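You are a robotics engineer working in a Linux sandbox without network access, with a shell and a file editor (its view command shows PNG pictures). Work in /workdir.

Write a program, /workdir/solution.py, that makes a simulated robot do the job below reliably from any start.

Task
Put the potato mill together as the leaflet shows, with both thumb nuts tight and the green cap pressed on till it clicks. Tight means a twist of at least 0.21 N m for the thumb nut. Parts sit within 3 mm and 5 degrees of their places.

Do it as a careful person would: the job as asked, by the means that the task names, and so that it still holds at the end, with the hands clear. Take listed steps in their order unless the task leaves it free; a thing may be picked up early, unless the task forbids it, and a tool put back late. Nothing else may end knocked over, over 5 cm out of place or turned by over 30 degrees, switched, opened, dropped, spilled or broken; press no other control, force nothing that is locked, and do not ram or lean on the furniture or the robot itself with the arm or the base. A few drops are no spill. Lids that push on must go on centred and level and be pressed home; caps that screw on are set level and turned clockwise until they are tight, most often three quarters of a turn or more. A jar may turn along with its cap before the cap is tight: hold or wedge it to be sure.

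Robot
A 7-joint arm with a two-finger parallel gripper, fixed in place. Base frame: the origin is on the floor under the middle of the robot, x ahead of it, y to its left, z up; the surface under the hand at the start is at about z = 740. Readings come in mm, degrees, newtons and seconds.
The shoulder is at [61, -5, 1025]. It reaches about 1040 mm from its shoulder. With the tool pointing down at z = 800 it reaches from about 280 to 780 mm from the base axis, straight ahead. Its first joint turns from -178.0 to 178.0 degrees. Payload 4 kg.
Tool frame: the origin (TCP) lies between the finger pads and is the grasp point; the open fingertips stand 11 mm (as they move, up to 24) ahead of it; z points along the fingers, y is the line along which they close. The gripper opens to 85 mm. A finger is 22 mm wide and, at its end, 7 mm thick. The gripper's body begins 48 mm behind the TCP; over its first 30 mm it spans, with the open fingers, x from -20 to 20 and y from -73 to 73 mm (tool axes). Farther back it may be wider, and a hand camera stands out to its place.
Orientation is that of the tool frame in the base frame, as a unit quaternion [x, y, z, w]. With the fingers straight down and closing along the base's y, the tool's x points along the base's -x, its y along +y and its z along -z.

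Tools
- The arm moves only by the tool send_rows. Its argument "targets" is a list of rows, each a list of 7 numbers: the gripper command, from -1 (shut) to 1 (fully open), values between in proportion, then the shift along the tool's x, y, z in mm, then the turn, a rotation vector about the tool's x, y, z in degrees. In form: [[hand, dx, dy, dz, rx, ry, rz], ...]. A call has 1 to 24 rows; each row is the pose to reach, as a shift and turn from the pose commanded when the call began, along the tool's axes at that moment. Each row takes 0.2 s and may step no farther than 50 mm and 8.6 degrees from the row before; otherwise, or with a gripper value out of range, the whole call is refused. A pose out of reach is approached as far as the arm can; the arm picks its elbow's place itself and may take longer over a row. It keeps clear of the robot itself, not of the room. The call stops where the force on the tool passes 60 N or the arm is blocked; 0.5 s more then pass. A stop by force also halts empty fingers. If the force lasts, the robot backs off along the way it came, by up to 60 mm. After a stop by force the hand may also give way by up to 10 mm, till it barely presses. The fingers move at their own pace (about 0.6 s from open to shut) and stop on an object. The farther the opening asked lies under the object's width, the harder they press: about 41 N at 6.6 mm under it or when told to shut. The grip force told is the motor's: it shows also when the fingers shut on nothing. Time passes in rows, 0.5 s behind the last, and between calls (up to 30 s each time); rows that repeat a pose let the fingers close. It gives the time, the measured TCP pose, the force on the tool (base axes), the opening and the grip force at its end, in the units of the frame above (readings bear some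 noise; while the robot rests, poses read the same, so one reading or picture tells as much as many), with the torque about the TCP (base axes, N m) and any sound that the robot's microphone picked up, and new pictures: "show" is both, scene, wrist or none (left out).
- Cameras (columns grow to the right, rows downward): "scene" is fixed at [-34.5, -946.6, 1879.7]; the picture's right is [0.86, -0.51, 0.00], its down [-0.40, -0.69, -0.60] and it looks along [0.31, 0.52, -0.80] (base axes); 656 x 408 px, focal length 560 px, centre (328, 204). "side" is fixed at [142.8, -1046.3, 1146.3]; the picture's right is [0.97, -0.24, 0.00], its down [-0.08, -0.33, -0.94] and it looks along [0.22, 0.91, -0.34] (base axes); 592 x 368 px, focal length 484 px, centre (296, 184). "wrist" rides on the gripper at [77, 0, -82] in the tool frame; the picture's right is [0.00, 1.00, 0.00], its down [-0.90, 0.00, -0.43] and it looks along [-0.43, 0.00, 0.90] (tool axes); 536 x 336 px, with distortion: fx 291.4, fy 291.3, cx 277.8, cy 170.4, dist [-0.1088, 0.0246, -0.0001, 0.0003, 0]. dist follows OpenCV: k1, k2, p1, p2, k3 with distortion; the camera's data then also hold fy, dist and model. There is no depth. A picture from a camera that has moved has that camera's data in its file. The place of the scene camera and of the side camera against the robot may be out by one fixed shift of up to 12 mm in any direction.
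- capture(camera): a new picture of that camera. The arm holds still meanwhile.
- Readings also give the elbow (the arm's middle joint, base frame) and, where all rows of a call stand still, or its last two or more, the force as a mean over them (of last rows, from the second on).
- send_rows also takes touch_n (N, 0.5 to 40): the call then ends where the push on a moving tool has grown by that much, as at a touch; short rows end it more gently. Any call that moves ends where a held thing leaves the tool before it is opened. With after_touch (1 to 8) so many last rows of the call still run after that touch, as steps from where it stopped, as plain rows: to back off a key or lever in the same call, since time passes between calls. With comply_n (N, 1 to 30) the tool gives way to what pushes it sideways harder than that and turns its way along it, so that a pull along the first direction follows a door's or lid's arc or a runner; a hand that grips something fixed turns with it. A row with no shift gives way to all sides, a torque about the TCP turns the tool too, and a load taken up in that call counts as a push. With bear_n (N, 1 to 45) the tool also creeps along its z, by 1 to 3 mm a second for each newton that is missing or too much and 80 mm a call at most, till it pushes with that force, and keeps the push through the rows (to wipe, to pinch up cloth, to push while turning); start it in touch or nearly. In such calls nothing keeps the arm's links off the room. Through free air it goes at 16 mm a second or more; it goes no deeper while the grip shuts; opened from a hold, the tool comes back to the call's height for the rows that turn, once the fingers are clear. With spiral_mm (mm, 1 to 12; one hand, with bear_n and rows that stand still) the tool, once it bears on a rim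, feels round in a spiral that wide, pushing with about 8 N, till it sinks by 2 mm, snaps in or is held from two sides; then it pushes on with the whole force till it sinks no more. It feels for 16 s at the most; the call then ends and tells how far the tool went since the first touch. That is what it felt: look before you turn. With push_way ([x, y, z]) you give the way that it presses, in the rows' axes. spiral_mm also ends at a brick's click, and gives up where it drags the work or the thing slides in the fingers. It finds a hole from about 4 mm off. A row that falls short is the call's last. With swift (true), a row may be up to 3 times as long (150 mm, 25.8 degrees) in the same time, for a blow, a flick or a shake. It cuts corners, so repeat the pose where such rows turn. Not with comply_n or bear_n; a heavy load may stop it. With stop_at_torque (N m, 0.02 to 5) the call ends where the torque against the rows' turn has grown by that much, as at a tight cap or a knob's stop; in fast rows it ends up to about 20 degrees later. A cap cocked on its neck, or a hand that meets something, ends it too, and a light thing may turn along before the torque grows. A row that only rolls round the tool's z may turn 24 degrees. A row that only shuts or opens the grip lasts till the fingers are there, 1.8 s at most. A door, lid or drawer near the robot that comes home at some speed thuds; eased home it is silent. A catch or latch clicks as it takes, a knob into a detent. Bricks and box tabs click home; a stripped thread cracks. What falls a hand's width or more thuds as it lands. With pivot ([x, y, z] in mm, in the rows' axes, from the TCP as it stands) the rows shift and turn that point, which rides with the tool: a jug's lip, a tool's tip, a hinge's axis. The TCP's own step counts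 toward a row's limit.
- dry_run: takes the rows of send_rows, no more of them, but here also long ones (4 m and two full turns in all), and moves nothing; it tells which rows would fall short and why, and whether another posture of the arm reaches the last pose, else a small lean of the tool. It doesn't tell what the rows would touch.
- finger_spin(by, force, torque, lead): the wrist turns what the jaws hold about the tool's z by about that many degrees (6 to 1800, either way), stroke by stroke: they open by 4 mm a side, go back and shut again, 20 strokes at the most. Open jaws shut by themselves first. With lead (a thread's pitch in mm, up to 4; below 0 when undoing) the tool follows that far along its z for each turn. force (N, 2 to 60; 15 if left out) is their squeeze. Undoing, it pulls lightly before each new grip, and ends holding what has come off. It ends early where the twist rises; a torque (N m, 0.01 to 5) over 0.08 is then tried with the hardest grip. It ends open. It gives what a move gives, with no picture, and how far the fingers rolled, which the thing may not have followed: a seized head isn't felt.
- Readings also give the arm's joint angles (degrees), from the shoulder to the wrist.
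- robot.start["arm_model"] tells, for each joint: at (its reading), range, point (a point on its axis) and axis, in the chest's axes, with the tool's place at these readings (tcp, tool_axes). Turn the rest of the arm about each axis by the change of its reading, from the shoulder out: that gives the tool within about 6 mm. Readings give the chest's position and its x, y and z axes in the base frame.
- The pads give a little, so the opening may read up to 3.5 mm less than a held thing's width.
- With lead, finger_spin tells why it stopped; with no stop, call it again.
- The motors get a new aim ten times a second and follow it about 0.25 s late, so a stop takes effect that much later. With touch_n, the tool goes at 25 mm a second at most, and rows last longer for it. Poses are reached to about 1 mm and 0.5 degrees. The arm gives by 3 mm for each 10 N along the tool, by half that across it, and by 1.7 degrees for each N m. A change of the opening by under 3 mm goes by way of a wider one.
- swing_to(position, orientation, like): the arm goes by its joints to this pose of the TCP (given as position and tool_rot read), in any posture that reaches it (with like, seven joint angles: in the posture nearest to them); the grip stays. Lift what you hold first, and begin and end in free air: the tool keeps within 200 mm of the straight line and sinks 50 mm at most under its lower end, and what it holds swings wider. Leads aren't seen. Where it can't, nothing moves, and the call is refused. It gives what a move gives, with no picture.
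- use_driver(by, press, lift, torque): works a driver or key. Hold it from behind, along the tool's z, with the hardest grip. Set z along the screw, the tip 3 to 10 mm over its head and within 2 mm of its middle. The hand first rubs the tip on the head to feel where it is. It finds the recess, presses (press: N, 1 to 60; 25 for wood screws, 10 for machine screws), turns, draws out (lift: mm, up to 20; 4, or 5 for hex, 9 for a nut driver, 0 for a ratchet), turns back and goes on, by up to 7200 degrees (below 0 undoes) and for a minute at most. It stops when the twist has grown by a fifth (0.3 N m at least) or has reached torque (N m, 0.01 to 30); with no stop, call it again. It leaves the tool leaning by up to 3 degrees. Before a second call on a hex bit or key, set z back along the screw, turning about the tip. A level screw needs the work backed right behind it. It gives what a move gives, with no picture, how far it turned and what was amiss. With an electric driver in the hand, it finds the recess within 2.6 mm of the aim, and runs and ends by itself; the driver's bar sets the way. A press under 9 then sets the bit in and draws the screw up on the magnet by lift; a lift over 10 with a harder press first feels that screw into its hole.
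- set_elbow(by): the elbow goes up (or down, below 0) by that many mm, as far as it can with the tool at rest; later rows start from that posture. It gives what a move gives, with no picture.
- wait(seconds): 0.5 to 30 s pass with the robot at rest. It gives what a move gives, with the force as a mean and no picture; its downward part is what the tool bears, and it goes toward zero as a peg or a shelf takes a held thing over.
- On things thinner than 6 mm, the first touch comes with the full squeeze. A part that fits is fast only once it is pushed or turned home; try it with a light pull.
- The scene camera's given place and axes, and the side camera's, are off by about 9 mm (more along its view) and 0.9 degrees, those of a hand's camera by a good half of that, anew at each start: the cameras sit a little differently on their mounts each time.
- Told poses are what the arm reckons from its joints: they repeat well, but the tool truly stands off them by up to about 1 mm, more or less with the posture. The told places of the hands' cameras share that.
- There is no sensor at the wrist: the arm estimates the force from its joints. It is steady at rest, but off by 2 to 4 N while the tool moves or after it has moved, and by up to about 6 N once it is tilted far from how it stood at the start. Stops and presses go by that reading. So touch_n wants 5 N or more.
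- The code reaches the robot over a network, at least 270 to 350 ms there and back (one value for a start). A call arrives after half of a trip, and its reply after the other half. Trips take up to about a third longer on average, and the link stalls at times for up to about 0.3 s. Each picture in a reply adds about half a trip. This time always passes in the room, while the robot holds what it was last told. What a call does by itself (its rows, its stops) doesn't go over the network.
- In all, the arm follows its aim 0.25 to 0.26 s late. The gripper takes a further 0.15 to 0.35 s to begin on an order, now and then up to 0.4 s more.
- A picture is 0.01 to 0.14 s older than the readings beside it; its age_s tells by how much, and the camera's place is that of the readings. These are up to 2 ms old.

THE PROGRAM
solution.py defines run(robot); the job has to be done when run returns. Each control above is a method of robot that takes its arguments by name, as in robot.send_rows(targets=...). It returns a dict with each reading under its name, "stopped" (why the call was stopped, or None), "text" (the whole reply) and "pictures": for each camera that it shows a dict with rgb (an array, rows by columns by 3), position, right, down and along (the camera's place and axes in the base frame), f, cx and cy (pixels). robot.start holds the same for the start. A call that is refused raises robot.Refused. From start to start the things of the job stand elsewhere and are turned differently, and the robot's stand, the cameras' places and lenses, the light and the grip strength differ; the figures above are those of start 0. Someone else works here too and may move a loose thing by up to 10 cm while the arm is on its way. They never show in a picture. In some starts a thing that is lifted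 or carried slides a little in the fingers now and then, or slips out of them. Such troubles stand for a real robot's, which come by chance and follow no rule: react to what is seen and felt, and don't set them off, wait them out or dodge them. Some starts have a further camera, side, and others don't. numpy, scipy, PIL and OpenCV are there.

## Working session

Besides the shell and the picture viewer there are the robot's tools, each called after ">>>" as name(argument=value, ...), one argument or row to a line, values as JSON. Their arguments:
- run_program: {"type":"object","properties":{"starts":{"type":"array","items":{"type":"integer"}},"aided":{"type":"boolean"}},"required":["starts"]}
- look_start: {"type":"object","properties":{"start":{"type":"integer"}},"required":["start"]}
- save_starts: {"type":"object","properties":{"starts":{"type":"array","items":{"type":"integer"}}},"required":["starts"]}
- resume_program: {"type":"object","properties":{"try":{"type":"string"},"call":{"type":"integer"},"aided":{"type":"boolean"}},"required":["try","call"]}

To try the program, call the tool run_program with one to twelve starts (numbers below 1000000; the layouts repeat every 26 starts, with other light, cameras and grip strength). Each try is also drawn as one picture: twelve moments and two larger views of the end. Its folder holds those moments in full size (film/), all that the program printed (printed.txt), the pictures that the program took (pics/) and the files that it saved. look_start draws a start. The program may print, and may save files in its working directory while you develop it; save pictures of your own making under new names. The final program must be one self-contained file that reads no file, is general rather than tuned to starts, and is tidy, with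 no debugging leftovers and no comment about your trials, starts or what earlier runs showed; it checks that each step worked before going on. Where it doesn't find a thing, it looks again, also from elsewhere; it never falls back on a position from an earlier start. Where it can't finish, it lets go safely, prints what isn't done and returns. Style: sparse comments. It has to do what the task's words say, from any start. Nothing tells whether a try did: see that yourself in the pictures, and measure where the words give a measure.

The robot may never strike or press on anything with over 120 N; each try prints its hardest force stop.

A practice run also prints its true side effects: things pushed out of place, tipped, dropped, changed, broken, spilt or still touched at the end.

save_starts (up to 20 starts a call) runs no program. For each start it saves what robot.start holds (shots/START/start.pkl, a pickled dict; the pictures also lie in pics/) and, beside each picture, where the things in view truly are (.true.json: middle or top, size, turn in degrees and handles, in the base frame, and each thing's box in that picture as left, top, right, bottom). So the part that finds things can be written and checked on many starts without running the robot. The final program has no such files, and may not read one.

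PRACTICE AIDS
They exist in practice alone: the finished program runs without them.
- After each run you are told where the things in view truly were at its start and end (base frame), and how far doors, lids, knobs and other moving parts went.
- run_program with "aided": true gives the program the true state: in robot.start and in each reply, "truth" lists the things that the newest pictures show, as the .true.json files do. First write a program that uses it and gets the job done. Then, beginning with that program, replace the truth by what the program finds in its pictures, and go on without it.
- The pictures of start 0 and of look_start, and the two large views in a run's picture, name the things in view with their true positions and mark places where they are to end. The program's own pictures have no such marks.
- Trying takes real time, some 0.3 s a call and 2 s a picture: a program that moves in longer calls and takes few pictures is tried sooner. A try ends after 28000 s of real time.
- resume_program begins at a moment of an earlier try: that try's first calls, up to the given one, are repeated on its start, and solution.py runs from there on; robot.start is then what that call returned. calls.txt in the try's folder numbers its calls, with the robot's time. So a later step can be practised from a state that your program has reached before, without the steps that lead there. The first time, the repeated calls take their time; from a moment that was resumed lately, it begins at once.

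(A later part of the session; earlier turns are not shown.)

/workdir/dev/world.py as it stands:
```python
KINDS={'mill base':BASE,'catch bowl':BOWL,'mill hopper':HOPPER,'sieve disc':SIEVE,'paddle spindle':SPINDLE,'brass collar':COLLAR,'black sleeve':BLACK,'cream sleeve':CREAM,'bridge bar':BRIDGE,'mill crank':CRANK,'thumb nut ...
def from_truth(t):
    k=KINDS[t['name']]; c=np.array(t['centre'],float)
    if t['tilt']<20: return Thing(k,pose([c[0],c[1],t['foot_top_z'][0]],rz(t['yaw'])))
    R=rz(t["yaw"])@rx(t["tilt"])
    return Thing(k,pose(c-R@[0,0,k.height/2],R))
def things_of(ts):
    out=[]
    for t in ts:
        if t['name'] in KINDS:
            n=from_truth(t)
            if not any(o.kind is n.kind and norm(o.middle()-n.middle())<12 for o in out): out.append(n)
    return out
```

```bash
cd /workdir; ls; cat build.sh; wc -l src/*.py; cat dev/run_dev.py
```

```text
__pycache__
build.sh
dev
pics
runs
shots
solution.py
src
src_013
src_023
src_025
src_026
start0
view
#!/bin/bash
# build.sh [extra dev files...] -> solution.py
cd /workdir; cat src/*.py "$@" > solution.py; python -m py_compile solution.py && wc -l solution.py
  237 src/a_geom.py
  221 src/b_parts.py
  134 src/c_view.py
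  309 src/d_plan.py
  126 src/e_arm.py
  252 src/f_find.py
  665 src/g_job.py
 1944 total
def error(job,thing):
    c=[t for t in job.arm.robot.truth if KINDS.get(t['name']) is thing.kind]
    if not c: return ''
    m=apply(thing.T,thing.kind.height/2*Z) if thing.kind not in (LEAFLET,CRANK) else thing.middle(); t=min(c,key=lambda t:norm(m-t['centre']))
    return f"TRUE-est {np.round(t['centre']-m,1).tolist()} c {[int(x) for x in t['centre']]} yaw {t['yaw']}/{bearing(thing.T[:3,0]):.0f} tilt {t['tilt']}/{angle(thing.T[:3,2],Z):.1f}"
def dump(job):
    a=job.arm
    pickle.dump(dict(things=[(t.kind.name,t.T,t.placed) for t in job.things],steps=[job.things.index(s.thing) for s in job.steps if s.thing],outline=job.outline,surface=job.surface,mount=a.mount,bias=a.bias,hand=a.asked,t=a.reply['time_s'],p=a.reply['position']),open(f'state{a.robot.n:04d}.pkl','wb'))
    return round(a.reply['time_s'])
def restore(job):
    import glob
    a=job.arm; S=[(pickle.load(open(f,'rb')),f) for f in glob.glob(f'/workdir/runs/*_start{START}/state*.pkl')]
    s,f=min((s for s in S if 'steps' in s[0]),key=lambda s:abs(s[0]['t']-a.reply['time_s'])+norm(np.array(s[0]['p'])-a.reply['position']))
    log('restored',f); K={k.name:k for k in KINDS.values()}
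    for n,T,pl in s['things']:
        job.things.append(Thing(K[n],T)); job.things[-1].placed=pl
    for st,i in zip(job.steps,s['steps']): st.thing=job.things[i]; st.done=True
    job.surface=hull(s.get('surface',s['outline'])); job.outline=hull(np.vstack([TRUNK,s['outline']]+[t.cloud() for t in job.things]+[job.one(BASE).middle()+270*S[:3,0] for S in ROUND]))
    a.mount,a.bias,a.asked=s['mount'],s['bias'],s['hand']; a.note(a.reply); np.save('mount.npy',a.mount)
START=int(os.getcwd().split('start')[-1].split('_')[0])
def stress(job):
    a=job.arm; swing=a.swing; done=set(); rng=np.random.default_rng(START)
    def dropping(T):
        step=next(s for s in job.steps if not s.done)
        if a.loaded and step not in done and step.kind.name in DROP[START]:
            done.add(step); path=steps(a.T,T,40,7.5)[:21]; k=int(rng.integers(0,max(1,len(path)))); path=(path+[path[-1]]*3)[:k+3]; w=min(1,(a.width+12)/42.5-1)
            rows=[[w if k<=i<k+2 else -1,*map(float,M[:3,3]),*map(float,turn_of(M[:3,:3]))] for i,M in enumerate(inv(a.T)@path)]
            log('DROP',step.kind.name,k,len(path)); a.loaded=False; a.note(a.robot.send_rows(targets=rows,show='none')); a.set_fingers(0); raise Failed('it slipped out of the fingers')
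        swing(T)
    a.swing=dropping
def after(job):
    a=job.arm; a.robot.truth=[]; a.look()
    log('END',[(t['name'][-5:],t['centre'],t['tilt']) for t in a.robot.truth[:20] if t['name'] in('mill crank','end cap','paddle spindle','mill base')][:4])
def run(robot):
    import traceback
    robot=Spy(robot); job=Job(robot)
    if START in DROP: stress(job)
    try:
        if robot.start['time_s']>1: restore(job)
        else: job.survey(); job.clear_site()
        for step in job.steps[:LAST]:
            if not step.done:
                if START in DROP and step.kind is NUT: job.tighten=lambda step: setattr(step.thing,'T',shifted(step.thing.T,.5*Z))
                job.perform(step)
        log('DONE'); print('done'); after(job)
    except Failed as e: log('FAILED',e,robot.n,dump(job)); print('failed',e)
    except Exception: log('CRASH',traceback.format_exc()); print('crash')
    job.withdraw()
    log('real',time.time()-robot.t0,'cpu',time.process_time(),'sim',job.arm.reply['time_s'])
def astray(step):
    if START not in ASTRAY or step.kind.name not in ASTRAY[START]: return np.zeros(3)
    a=np.random.default_rng(START+int(step.seat[2,3])).uniform(0,360); d=ASTRAY[START][step.kind.name]*rz(a)@X; log('ASTRAY',d); return d
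ASTRAY={}
LAST=99
_late=('brass collar','thumb nut','cap','crank','bridge'); _mid=('cream sleeve','spindle','brass collar','thumb nut','cap'); _early=('black sleeve','bowl','hopper','sieve disc','thumb nut','crank')
DROP={1:_late,3:_late,5:_late,9:_late,12:_mid,14:_mid,16:_mid,23:_mid,17:_early,19:_early,20:_early,13:_late}
```

```bash
cd /workdir; cat src/g_job.py
```

```text
# ---------------------------------------------------------------- knowing the table

# Kinds in the order in which they are looked for, the plainest first.
WAVES = [[BASE], [LEAFLET], [STAND], [BRIDGE], [SIEVE], [HOPPER], [BOWL], [CAP], [NUT, NUT, COLLAR], [CREAM, CREAM],
         [BLACK, BLACK], [CRANK], [SPINDLE]]

# Camera stops round a place: bearing from straight out, distance of the aim and of the eye, height, last joint.
OVERHEAD = [(0, 0, 0, 470, 0), (180, 80, 130, 470, 0), (90, 200, 80, 470, -90), (270, 200, 80, 470, 90)]
RING = [(45, 320, 190, 430, 0), (90, 320, 190, 430, -90), (135, 320, 190, 430, -90), (180, 150, 90, 430, -100),
        (225, 320, 190, 430, 0), (270, 320, 190, 430, 90), (315, 320, 190, 430, 90), (0, 100, 60, 430, 100)]
OUTER = [(300, 450, 240, 420, 0), (250, 450, 260, 420, 0), (200, 350, 230, 420, 90), (160, 350, 230, 420, -90),
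         (110, 450, 260, 420, 0), (60, 450, 240, 420, 0)]
CLOSE = [(100, 0, 140, 350, -60), (180, 0, 100, 370, 0), (260, 0, 140, 350, 60)]


class Table:
    """Where the things are, and the looking that it takes to know."""

    def __init__(self, arm):
        self.arm, self.things, self.followed = arm, [], []
        self.outline, self.surface = TRUNK, None  # Round what is known to be free of walls, and to be table.

    def room(self, thing=None, things=None):
        return Room(things or self.things, self.outline, thing)

    def one(self, kind):
        return next(t for t in self.things if t.kind is kind)

    def loose(self, kind):
        return [t for t in self.things if t.kind is kind and not t.placed]

    def missing(self, waves=WAVES):
        counts = collections.Counter(k for wave in waves for k in wave)
        return list((counts - collections.Counter(t.kind for t in self.things)).elements())

    def tour(self, place, stops):
        place = np.r_[place[:2], TABLE]
        for side, aim, eye, height, twist in stops:
            way, room = rz(bearing(place - SHOULDER) + side) @ X, self.room()
            T = self.arm.viewpoint(place + aim * way, place + eye * way + height * Z, twist, room)
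            if T is not None:
                with contextlib.suppress(Unreached):
                    self.arm.travel(T, room)
                yield self.arm.look()

    def identify(self, search, least, waves=WAVES, fallen=False, guess=None):
        for wave in waves:
            if self.missing([wave]):
                n = len(self.things)  # DEV
                search.find(self.missing([wave]), self.things, least, fallen, guess)
                for t in self.things[n:]: log('found', t.kind.name, np.array([f[:2] for f in search.found if f[2] is t][0]), error(self, t))  # DEV
        self.outline = hull(np.vstack([self.outline] + [t.cloud() for t in self.things]))

    def survey(self):
        """Finds the base, then everything round it, and calibrates the hand camera on what it sees."""
        arm, scene = self.arm, self.arm.robot.start["pictures"]["scene"]
        aim = scene["position"] + np.array(scene["along"]) * (TABLE - scene["position"][2]) / scene["along"][2]
        arm.move(shifted(arm.T, max(0, TABLE + 330 - arm.T[2, 3]) * Z))
        arm.set_fingers(0)
        for view in self.tour(aim, OVERHEAD):
            if not Search([view], aim, 420).find([BASE], self.things, 10):
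                break
        else:
            raise Failed("the base was not found")
        base = self.one(BASE)
        self.outline = np.vstack([TRUNK] + [base.middle() + 270 * S[:3, 0] for S in ROUND])
        views = [view, *self.tour(base.middle(), RING)]
        arm.mount = calibrate(views, [base], arm.mount, (12, 8, 5, 3, 2))
        self.identify(Search(views, base.middle(), 620), 10)
        level = [t for t in self.things if t.kind is not LEAFLET and t.T[2, 2] > .9995]
        arm.mount = calibrate(views, level, arm.mount, (3, 2, 1.5, 1.2))
        log('mount', arm.mount[:3, 3], turn_of(arm.mount[:3, :3]), [k.name for k in self.missing()]); np.save('mount.npy', arm.mount)  # DEV
        if self.missing():
            search = Search(views + list(self.tour(base.middle(), OUTER)), base.middle(), 660)
            self.identify(search, 5)
            for kind in self.missing(WAVES[3:]):
                self.follow(kind, search)
        self.surface = hull(np.vstack([t.cloud() for t in self.things if t.kind is not LEAFLET]))

    def move_mill(self, T):
        """Takes T for the base's pose; what is mounted goes along."""
        change = T @ np.linalg.inv(self.one(BASE).T)
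        for t in self.things:
            if t.placed or t.kind is BASE:
                t.T = change @ t.T

    def review(self, place, stops, reach):
        """Takes new pictures round a place and brings the things there up to date. Returns their Search."""
        self.arm.set_fingers(0)
        search, base = Search(list(self.tour(place, stops)), place, reach), self.one(BASE)
        rest = [t for t in self.things if t is not base and not t.placed]
        before = base.T
        if not search.holds(base, self.things) and not search.find([BASE], rest, 5):
            base.T = min((rest[-1].T @ S for S in HALVES), key=lambda T: norm((T - before)[:3, :3]))
        now, base.T = base.T, before
        self.move_mill(now)
        log('base now', (now - before)[:3, 3], error(self, base))  # DEV
        self.things = [t for t in self.things if t.placed or not t.kind.grips or search.holds(t, self.things)]
        return search

    def seek(self, kind, search=None):
        """Looks for a lost part in the pictures at hand, then in new ones of the whole table."""
        for stops in (None, RING, OUTER + RING[::2]):
            if stops:
                search = self.review(self.one(BASE).middle(), stops, 660)
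            known = list(self.things)
            if search:
                self.identify(search, 7, WAVES[3:], fallen=True)
            for thing in [t for t in self.things if t not in known]:
                self.inspect(thing)
            if search:
                self.follow(kind, search)
            if kind not in self.missing():
                return

    def follow(self, kind, search):
        """Has a close look at the likeliest of the places where a missing part was half made out."""
        for lead in search.leads(kind, self.things)[:2]:
            if kind in self.missing() and all(norm(lead.middle() - p) > 30 for p in self.followed):
                log('lead', kind.name, lead.middle(), error(self, lead))  # DEV
                self.followed.append(lead.middle())
                self.inspect(lead)

    def inspect(self, thing):
        """Finds a part anew in close pictures, taken from the side that the mill leaves open."""
        place = thing.middle()
        away = bearing(place - self.one(BASE).middle()) - bearing(place - SHOULDER)
        self.things = [t for t in self.things if t is not thing]
        search = self.review(place, [(away + a, 0, 150, 320, 0) for a in (-75, 0, 75)] + OVERHEAD[:1], 70)
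        self.identify(search, 7, [wave for wave in WAVES if thing.kind in wave], True, thing)

    def refit(self, thing, views, leeway, reaches=(6, 4, 2.5, 1.5, 1.2), T=None, frame=np.eye(3)):
        """A thing's pose as the views show it, and how many of its edge points show and match."""
        others = thing.neighbours(self.things)
        T = fit(thing.shape, thing.T if T is None else T, views, leeway, reaches, others, frame)
        return T, sum(v.support(thing.shape, T, others) for v in views)


# ---------------------------------------------------------------- the job

class Step:
    """A part's seat on the base. It goes on over `mate`, may be let go up to `slide` above the seat,
    and stays `proud` of it until it is driven home."""

    def __init__(self, kind, x, z, mate=BASE, slide=0, proud=0):
        self.kind, self.seat, self.mate, self.slide, self.proud = kind, pose([x, 0, z]), mate, slide, proud
        self.thing, self.done = None, False


def leaflet_steps():
    return [Step(BLACK, POST, 18, slide=48), Step(BLACK, -POST, 18, slide=48), Step(BOWL, 0, 18), Step(HOPPER, 0, 78),
            Step(SIEVE, 0, 82), Step(SPINDLE, 0, 85, SIEVE), Step(CREAM, POST, 86), Step(CREAM, -POST, 86),
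            Step(COLLAR, 0, 113.3, SPINDLE), Step(BRIDGE, 0, 138), Step(NUT, POST, 150, proud=6.7),
            Step(NUT, -POST, 150, proud=6.7), Step(CRANK, 0, 154.5, SPINDLE), Step(CAP, 0, 168.5, CRANK, proud=2.5)]


# Degrees that run a nut down, and twists (N m): one that shows it to be tight, and one beyond which it is not driven.
RUN_DOWN, TIGHT, FIRM = 2250, .24, .48


class Job(Table):
    def __init__(self, robot):
        super().__init__(Arm(robot))
        self.steps, self.plan, self.held, self.tried = leaflet_steps(), None, None, []

    def goals(self, step):
        seat = self.one(BASE).T @ step.seat
        if step.mate is not BASE:
            mate = self.one(step.mate).T
            seat[:2, 3] = apply(mate, (seat[2, 3] - mate[2, 3]) * Z)[:2]
            if step.kind is CRANK:
                seat[:3, :3] = rz(bearing(mate[:3, 0]))
        return [seat @ S for S in (HALVES if step.kind is CRANK else step.kind.turns)]

    def entry(self, step):
        """How far over its seat a part first meets what it goes on."""
        if step.kind in (BOWL, SIEVE):
            return 8
        mate = self.one(SPINDLE if step.kind in (BRIDGE, CAP) else step.mate)
        return mate.T[2, 3] + mate.kind.height - self.one(BASE).T[2, 3] - step.seat[2, 3]

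    def hover(self, step):
        """How far over its seat a part is held for a look."""
        return max(self.entry(step), BASE.height - 30 * (step.mate is SIEVE) - step.seat[2, 3]) + 22

    def route(self, step, thing, room, shunned, spots, depth):
        """The cost of getting a part to its seat with up to `depth` stops on the table, and the moves for it."""
        plan = plan_transfer(thing, self.goals(step), self.hover(step), room, step.slide, shunned)
        best = (plan.cost + 25 * (thing.kind in (SPINDLE, CRANK) and not thing.upright()), [plan]) if plan else (np.inf, [])
        for spot in spots if depth and best[0] > 22 else ():
            for first in plan_setting_down(thing, spot, room, shunned):
                if first.cost + 8 < best[0]:
                    cost, rest = self.route(step, Thing(step.kind, first.goal), room, shunned, [spot], depth - 1)
                    best = min(best, (first.cost + cost + 8, [first] + rest), key=lambda b: b[0])
            if best[0] < 45:
                break
        return best

    def choose(self, step, shunned):
        """The moves that bring the handiest part of a step's kind to its seat; none if there is no way."""
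        rooms = {t: self.room(t) for t in self.loose(step.kind)}
        for depth in range(4):
            routes = [self.route(step, t, room, shunned, depth and room.free_spots(step.kind, self.surface), depth)
                      for t, room in rooms.items()]
            cost, moves = min(routes, key=lambda b: b[0])
            if cost < (np.inf if depth else 22):
                return moves
        return []

    def plan_aside(self, thing, planned=()):
        """The best move that takes a part to a free spot, clear also of the planned things."""
        spots = self.room(thing, [*self.things, *planned]).free_spots(thing.kind, self.surface)
        plans = [p for spot in spots for p in plan_setting_down(thing, spot, self.room(thing))]
        return min(plans, key=lambda p: p.cost, default=None)

    def plan_clearing(self, step):
        """A move that takes a part away before the growing mill walls it in, if one is needed."""
        base, index = self.one(BASE), self.steps.index(step)
        mill = [Thing(s.kind, base.T @ s.seat) for s in self.steps[:index]]
        later = [t for t in self.things if t.kind in [s.kind for s in self.steps[index:]] or not t.kind.grips]
        for thing in self.loose(step.kind):
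            if norm((thing.middle() - base.middle())[:2]) < 250 and thing.upright():
                cost = hemmed(thing, self.room(thing, later + mill))
                plan = cost > 24 and self.plan_aside(thing, mill)
                if plan and plan.cost < cost - 10:
                    return plan

    def plan_freeing(self, kind, shunned):
        """A move that takes away a neighbour, if all parts of a kind are hemmed in and that helps."""
        cost, thing = min(((hemmed(t, self.room(t), shunned), t) for t in self.loose(kind)), key=lambda c: c[0])
        others = [t for t in self.things if t.kind.grips and not t.placed and t is not thing]
        for other in sorted(others, key=lambda t: norm(t.cloud() - thing.middle(), axis=1).min())[:3 * (cost > 32)]:
            if hemmed(thing, self.room(thing, [t for t in self.things if t is not other])) < min(cost - 15, 45):
                plan = self.plan_aside(other)
                if plan and plan.cost < cost - 15:
                    return plan

    def pick(self):
        arm, thing, grip = self.arm, self.plan.thing, self.plan.grip
        thing.T = self.plan.start
        arm.set_fingers(grip.open)
        back = backed(thing.T @ grip.T, standoff(thing.T @ grip.T))
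        arm.travel(back, self.room())
        seen, counts = self.refit(thing, [arm.look()], thing.leeway(4))
        moved = norm(apply(seen, grip.at) - apply(thing.T, grip.at))
        log('pick', thing.kind.name, 'lean', grip.lean, 'cost', self.plan.cost, 'support', share(counts), 'moved', moved, error(self, Thing(thing.kind, seen)))  # DEV
        if share(counts) < .45 or moved > 7:
            raise Failed("it is not where it was")
        thing.T, T = seen, seen @ grip.T
        if arm.move(backed(T, 28), 5, touch_n=14) or arm.move(T, 4, touch_n=9) and norm((arm.T - T)[:3, 3]) > 2:
            arm.move(back, 16)
            raise Failed("the fingers met something")
        arm.set_fingers(0)
        log('width', arm.width, grip.width)  # DEV
        if not grip.least < arm.width < grip.width + 4:
            self.let_go()
            raise Failed("the grip missed it")
        self.held = inv(arm.T) @ thing.T
        self.held[1, 3] -= apply(self.held, grip.at)[1]
        arm.loaded, arm.gripped = True, min(arm.width, grip.least + 6)
        low = thing.cloud()[:, 2].min()
        top = max(t.cloud()[:, 2].max() for t in self.things if t.placed or t.kind is BASE)
        height = max(35, (low > TABLE + 60) * (top + 12 - low))
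        arm.move(self.room(thing).way_out(arm.T, arm.width, Thing(thing.kind, self.held), height), 9)

    def let_go(self):
        self.arm.set_fingers(self.plan.grip.open)
        back = backed(self.arm.T, standoff(self.arm.T) or 32)
        self.arm.move(backed(self.arm.T, 20), 8)
        self.arm.move(back, 16)

    def check_grip(self, view):
        """Finds where the part sits in the fingers now; returns the share of its edges that show there."""
        thing, tool = self.plan.thing, self.arm.T
        thing.T, across = tool @ self.held, tool[:3, 1]
        ahead, pivot = unit(np.cross(Z, across)), apply(thing.T, self.plan.grip.at)
< truncated lines 279-350 >
...ere it was")
        if counts[0] > 25 and step.mate is BASE:
            self.move_mill(T)
        elif counts[0] > 25:
            mate.T = T
        goal = min(self.goals(step), key=lambda G: norm(G - goal))
        release = shifted(goal @ inv(self.held), self.plan.release * Z)
        if posture(release) is None or self.room(thing).gap(release, self.arm.width) < -1:
            raise Failed("it has slid too far in the fingers")
        return goal

    def lower(self, T, rise, end):
        """Feels the part on from `rise` to `end` over the tool pose T."""
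        self.arm.move(shifted(T, (rise + 4) * Z), 4)
        stages = [(rise - 7, 1.6, 10), (end + 6, 5, 18), (end, 2, 12)] if rise > end + 10 else [(end, 1.4, 9)]
        for height, step, touch in stages:
            if self.arm.T[2, 3] - T[2, 3] > height + 1 and self.arm.move(shifted(T, height * Z), step, touch_n=touch):
                break

    def put(self, step):
        arm, goal, views = self.arm, self.plan.goal, []
        rise, hover = self.entry(step), self.hover(step)
        over = shifted(goal @ inv(self.held), hover * Z)
        ahead = unit(over[:3, 0] * [1, 1, 0])
        asides = [-22 * ahead] if step.kind.shape.radius < 40 else [30 * over[:3, 1]] * (step.kind is CRANK)
        self.carry(next((P for P in (shifted(over, d) for d in asides) if posture(P) is not None), over))
        goal = self.aim(step, goal, views)
        if rise + 30 < hover or step.kind is CRANK:
            arm.go(shifted(goal @ inv(self.held), hover * Z), 12)
        end, slack = max(self.plan.release, step.proud), {CAP: 1.8, NUT: 2.7}.get(step.kind, np.clip(rise / 2.5, 3.2, 4.5))
        one_hole = step.kind not in (HOPPER, BRIDGE) and not self.plan.release
        for nudge, feel in ((0, False), (0, True), (1.3, True), (-1.3, True)):
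            arm.go(shifted(goal @ inv(self.held), (rise + 12) * Z), 12)
            goal = self.aim(step, goal, views)
            tried = nudged(goal, np.r_[nudge * ahead, 0, 0, 2 * nudge * (step.kind is CRANK)])
            tried = shifted(tried, astray(step))  # DEV
            T = tried @ inv(self.held)
            self.lower(T, rise, end)
            log('down left', arm.T[2, 3] - T[2, 3] - end, 'rise', rise, (arm.T - T)[:2, 3], arm.reply['force'])  # DEV
            if feel and one_hole and arm.T[2, 3] - T[2, 3] > end + slack:
                self.press(9, spiral_mm=4)
                log('felt', arm.T[2, 3] - T[2, 3] - end, (arm.T - T)[:2, 3], arm.reply['force'])  # DEV
            if arm.T[2, 3] - T[2, 3] < end + slack:
                break
            arm.move(shifted(arm.T, (goal[2, 3] + rise + 12 - (arm.T @ self.held)[2, 3]) * Z), 6)
        else:
            arm.move(shifted(arm.T, (hover - rise - 12) * Z), 12)
            raise Failed("it does not go on")
        thing = self.plan.thing
        thing.T = shifted(goal, np.r_[(arm.T - T)[:2, 3] / 2, step.proud])
        self.let_go()
        if step.kind is CAP:
            self.click(thing)
        elif not self.shows_seated(thing):
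            raise Failed("it does not show in its place")
        thing.placed, step.thing = True, thing

    @staticmethod
    def play(thing, rise=0):
        """The leeway of a part in its seat."""
        tilt = 2 * (thing.kind is CRANK)
        return [1, 1, rise, tilt, tilt, 2 * (thing.kind.turns is not ROUND)]

    def shows_seated(self, thing):
        T, counts = self.refit(thing, [self.arm.look()], self.play(thing), (4.5, 3, 2, 1.2))
        log('placed', share(counts), (T - thing.T)[:3, 3], error(self, Thing(thing.kind, T)))  # DEV
        if share(counts) < .5 or norm((T - thing.T)[:3, 3]) > 3.5:
            return False
        if thing.kind in (SIEVE, SPINDLE):
            thing.T = T
        return True

    def recover(self, step, baffled):
        """After trouble: puts back what is held, and finds out where the part and the mill are now.

        `step` is given if the part was on its way to its seat, where it may have ended up after all.
        """
        arm, thing = self.arm, self.plan.thing
        spot = thing.middle() if self.held is None else arm.T[:3, 3]
        if arm.loaded:
            try:
                self.lay(self.plan.start)
                self.review(spot, CLOSE, 260)
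                return
            except Failed:
                if arm.loaded:
                    raise
                spot = arm.T[:3, 3]
        off = np.full(3, np.inf) if step is None or self.held is None else (arm.T @ self.held - self.plan.goal)[:3, 3]
        if norm(off[:2]) < 15:
            arm.set_fingers(self.plan.grip.open)
            arm.move(shifted(arm.T, max(0, self.hover(step) - off[2]) * Z), 8)
        self.things = [t for t in self.things if t is not thing]
        search = self.review(spot, CLOSE, 260)
        near = norm(off[:2])
        if near < 80 and self.find_on_mill(step, thing, search, .6 if near < 6 else .74):
            return
        self.seek(thing.kind, None if baffled else search)
        if near < 80 and thing.kind in self.missing():
            self.find_on_mill(step, thing, search, .6)
        self.check_mill(search)

    def check_mill(self, search):
        """Takes the last step back if a falling part has knocked that step's part out of its seat."""
        done = [s for s in self.steps if s.done]
        if done and done[-1].kind in (BOWL, SIEVE, SPINDLE):
            step, others = done[-1], [t for t in self.things if t is not done[-1].thing]
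            views = search.best_views(step.thing.middle() + 10 * Z, [t for t in others if not t.placed])
            evidence, support, _ = search.settle(Thing(step.kind, step.thing.T), views, others) if views else (0, 1, None)
            if evidence < -15 and support < .3:
                log('knocked out', step.kind.name, evidence, support)  # DEV
                self.things, step.thing, step.done = others, None, False

    def find_on_mill(self, step, thing, search, least):
        """Looks for a part in its seat, where that share of its edges has to show, then on the way down to it."""
        goal = min(self.goals(step), key=lambda G: norm(G - self.plan.goal))
        thing.T = seat = shifted(goal, step.proud * Z)
        views = [v for v in search.views if v.inside(v.pixels(thing.middle()))]
        if not views:
            return False
        thing.T = self.refit(thing, views, self.play(thing, 1), (2.5, 1.5, 1.2))[0]
        log('seated?', (thing.T - seat)[:3, 3], share(search.judge(thing, views, self.things)))  # DEV
        if share(search.judge(thing, views, self.things)) > least and norm((thing.T - seat)[:3, 3]) < 3:
            thing.placed, step.thing = True, thing
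        else:
            evidence, support, thing = search.perched(step.kind, goal, self.entry(step), self.things)
            log('perched?', evidence, support, thing and error(self, thing))  # DEV
            if evidence < 10 or support < .72 - min(.07, evidence / 1000):
                return False
        self.things.append(thing)
        return True

    def mount(self, step):
        shunned, doubted = [], False
        for _ in range(12):
            for earlier in self.steps[:self.steps.index(step)]:
                if not earlier.done:
                    self.perform(earlier)
            if not self.loose(step.kind):
                self.seek(step.kind)
            if not self.loose(step.kind):
                raise Failed("it was not found")
            freeing = self.plan_freeing(step.kind, shunned)
            moves = [freeing] if freeing else self.choose(step, shunned)
            if not moves and doubted:
                self.rescue(step.kind, shunned)
                doubted = False
                continue
            if not moves:
                shunned, doubted = [], True
                for thing in self.loose(step.kind):
                    self.inspect(thing)
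                continue
            log('plan', [(m.thing.kind.name, round(m.grip.lean), round(m.cost)) for m in moves], moves[0].release)  # DEV
            self.attempt(moves[0], shunned, step if len(moves) == 1 and not freeing else None)
            if step.thing:
                return
        raise Failed("it would not go into its place")

    def rescue(self, kind, shunned):
        for thing in self.loose(kind):
            room = self.room(thing)
            plan = plan_rescue(thing, room.free_spots(kind, self.surface), room, shunned)
            if plan:
                log('rescue', kind.name, plan.cost, plan.grip.width, angle((plan.start @ plan.grip.T)[:3, 2], -Z))  # DEV
                return self.attempt(plan, shunned)
        raise Failed("no grip was found for it")

    def attempt(self, plan, shunned, step=None):
        """Carries out a move, to the step's seat if one is given and else to the table."""
        self.plan, self.held = plan, None
        try:
            self.pick()
            if step:
                self.put(step)
            else:
                self.lay(plan.goal)
            if isinstance(plan.grip, Pinch):
                self.inspect(plan.thing)
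        except Failed as why:
            print(f"{plan.thing.kind.name}: {why}")
            log('TROUBLE', why)  # DEV
            if self.held is None or self.arm.loaded and plan.grip in self.tried:
                shunned.append(plan.start @ plan.grip.T)
            self.tried.append(plan.grip)
            self.recover(step, self.held is None and len(shunned) > 2)

    def clear_site(self):
        for step in self.steps[2:]:
            for _ in range(3):
                plan = self.plan_clearing(step)
                if plan is None:
                    break
                log('clearing', step.kind.name, plan.cost, plan.goal[:3, 3])  # DEV
                self.attempt(plan, [])

    def press(self, force, **options):
        self.arm.send([self.arm.T] * 8, bear_n=force, push_way=(-self.arm.T[2, :3]).tolist(), **options)

    def clicked(self):
        return max(map(self.arm.heard.rfind, ("snap", "click"))) > self.arm.heard.rfind("pop")

    def click(self, cap):
        """Presses the cap with the shut fingertips unless it has clicked already."""
        arm = self.arm
        for force in (20, 30, 44):
            if self.clicked():
                return
            tips = [cap.T @ S @ Grip(CAP.height * Z, 0, 0, lean).T for S in ROUND for lean in LEANS[:3]]
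            T = min(tips, key=lambda T: strain(T) + 10 * (1 + T[2, 2]) ** .5)
            arm.set_fingers(0)
            arm.travel(shifted(T, 25 * Z), self.room())
            if arm.move(shifted(T, -13 * Z), 2.5, touch_n=8):
                self.press(force)
            arm.move(shifted(arm.T, 60 * Z), 10)
        if not self.clicked():
            raise Failed("it did not click")

    def rewind(self, grip, path):
        self.arm.set_fingers(grip.open)
        self.arm.send(path[min(range(len(path)), key=lambda i: norm((path[i] - self.arm.T)[:3, :3]))::-1])

    def wind(self, grip, path, degrees):
        """Runs a nut down by strokes along the path, in a soft grip that slips once it is home."""
        for _ in range(int(degrees / norm(turn_of(path[0][:3, :3].T @ path[-1][:3, :3]))) + 1):
            if self.arm.send(path + path[::-1], path[0], [grip.width - 3] * len(path) + [grip.open] * len(path)):
                self.rewind(grip, path)

    def wrench(self, grip, path, torque):
        """One slow stroke in the hardest grip; returns whether the nut took that torque."""
        self.arm.set_fingers(0)
        rows = [T for A, B in zip(path, path[1:]) for T in steps(A, B, 20, 4.1)]
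        stopped = self.arm.send(rows[:22], path[0], stop_at_torque=torque)
        log('wrench', torque, (stopped or '')[:30], self.arm.reply['wrist_torque'][2], self.arm.reply['gripper_force'])  # DEV
        self.rewind(grip, path)
        return "torque" in (stopped or "")

    def snug(self, grip, path):
        """Tightens a nut that is home. A weak grip slips before FIRM, yet each of its strokes gains a little."""
        taken = 0
        for _ in range(16):
            taken += self.wrench(grip, path, FIRM)
            if taken == 6:
                return True
        return sum(self.wrench(grip, path, TIGHT) for _ in range(4)) >= 2

    def drive(self, grip, path, degrees):
        """Comes down on a nut, runs it home and tightens it; returns whether it took the torque."""
        arm, middle = self.arm, 0 if grip.lean else max(0, len(path) - 6) // 2
        if arm.move(shifted(path[0], 5 * Z), 5, touch_n=10):
            return False
        arm.move(path[0], 2, touch_n=10)
        self.wind(grip, path, degrees)
        arm.send(path[:middle + 1], path[0])
        return self.snug(grip, path[middle:])

    def tighten(self, step):
        arm, nut = self.arm, step.thing
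        nut.T = self.goals(step)[0]
        grip, path = plan_stroke(nut, self.room(nut))
        log('stroke', grip.lean, len(path), posture(path[0]), posture(path[-1]))  # DEV
        for degrees in (RUN_DOWN, 700, RUN_DOWN, 700):
            arm.set_fingers(grip.open)
            arm.travel(backed(path[0], 45), self.room())
            try:
                tight = self.drive(grip, path, degrees)
            except Failed as why:
                print(f"{NUT.name}: {why}")
                log('TROUBLE', why)  # DEV
                tight = False
                arm.set_fingers(grip.open)
            arm.move(backed(arm.T, 60), 12)
            if self.shows_seated(nut) and tight:
                return
        raise Failed("it is not tight on the bridge")

    def perform(self, step):
        log('=====', step.kind.name, self.arm.robot.n, dump(self))  # DEV
        self.arm.heard = ""
        self.mount(step)
        if step.kind is NUT:
            self.tighten(step)
        if step.kind is CAP:
            self.click(step.thing)
        step.done = True

    def withdraw(self):
        """Sets down what is still held, and takes the hand up and away."""
        arm = self.arm
        if arm.loaded:
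            try:
                self.lay(self.plan.start)
            except Failed:
                if arm.loaded:
                    arm.move(shifted(arm.T, (TABLE - arm.T[2, 3]) * Z), 5, touch_n=8)
                    self.let_go()
        elif arm.width > arm.asked + 1:
            arm.set_fingers(arm.width + 10)
        arm.move(shifted(arm.T, max(0, TABLE + 310 - arm.T[2, 3]) * Z), 20)


def run(robot):
    job = Job(robot)
    try:
        job.survey()
        job.clear_site()
        for step in job.steps:
            job.perform(step)
        print("The mill is put together: both nuts are tight and the cap has clicked.")
    except Exception as why:
        left = [step.kind.name for step in job.steps if not step.done]
        print(f"Stopped at the {left[0]}: {why}. Not done: {', '.join(left)}.")
    try:
        job.withdraw()
    except Failed as why:
        print(f"The hand could not be taken clear: {why}")
```

```bash
cd /workdir; cp -r src src_027; ./build.sh dev/hook.py dev/world.py dev/run_dev.py; cat dev/hook.py
```

```text
2043 solution.py


# ---- development hooks
import pickle, time, os
_log=open('log.txt','a',buffering=1)
def log(*a):
    print(*[np.round(x,2).tolist() if isinstance(x,(np.ndarray,float)) else x for x in a],file=_log)
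class Spy:
    def __init__(s,r):
        s.r=r; s.start=r.start; s.Refused=r.Refused; s.n=0; s.truth=list(r.start.get('truth',[])); s.last=r.start; s.shots=0; s.t0=time.time()
    def __getattr__(s,name):
        def call(**k):
            s.n+=1
            try: o=getattr(s.r,name)(**k)
            except s.Refused as e:
                log(f'  #{s.n} {name} REFUSED',str(e)[:200]); raise
            if 'truth' in o and o.get('pictures'):
                s.truth=o['truth']+[t for t in s.truth if s.n<45 and not any(t['name']==u['name'] and t['centre']==u['centre'] for u in o['truth'])]
            if name=='capture':
                p=o['pictures'][k['camera']]
                p=dict(p,rgb=np.asarray(p['rgb'],np.uint8)); pickle.dump(dict(pic=p,o={a:b for a,b in s.last.items() if a not in('pictures','truth','text')},truth=o.get('truth')),open(f'p{s.n:04d}.pkl','wb'))
                log(f'  #{s.n} capture',k['camera'])
            elif name!='dry_run':
                s.last=o
                extra=[l for l in o['text'].split('\n') if not l.startswith(('time_s','position','tool_rot','force','wrist_t','gripper_','joint a','elbow','chest','mean f','joints allow','stopped in'))]
                kk={a:b for a,b in k.items() if a not in('targets','show','position','orientation','like')}
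                if 'targets' in k: kk['n']=len(k['targets']); kk['to']=np.round(k['targets'][-1],1).tolist()
                log(f'  #{s.n} {name}',kk,'t',round(o['time_s'],1),'p',np.round(o['position'],1).tolist(),'F',np.round(o['force'],0).astype(int).tolist(),'w',o['gripper_width'],'q',np.round(o['joint angles']).astype(int).tolist(),o['stopped'] or '',' | '.join(extra)[:400])
            return o
        return call
```

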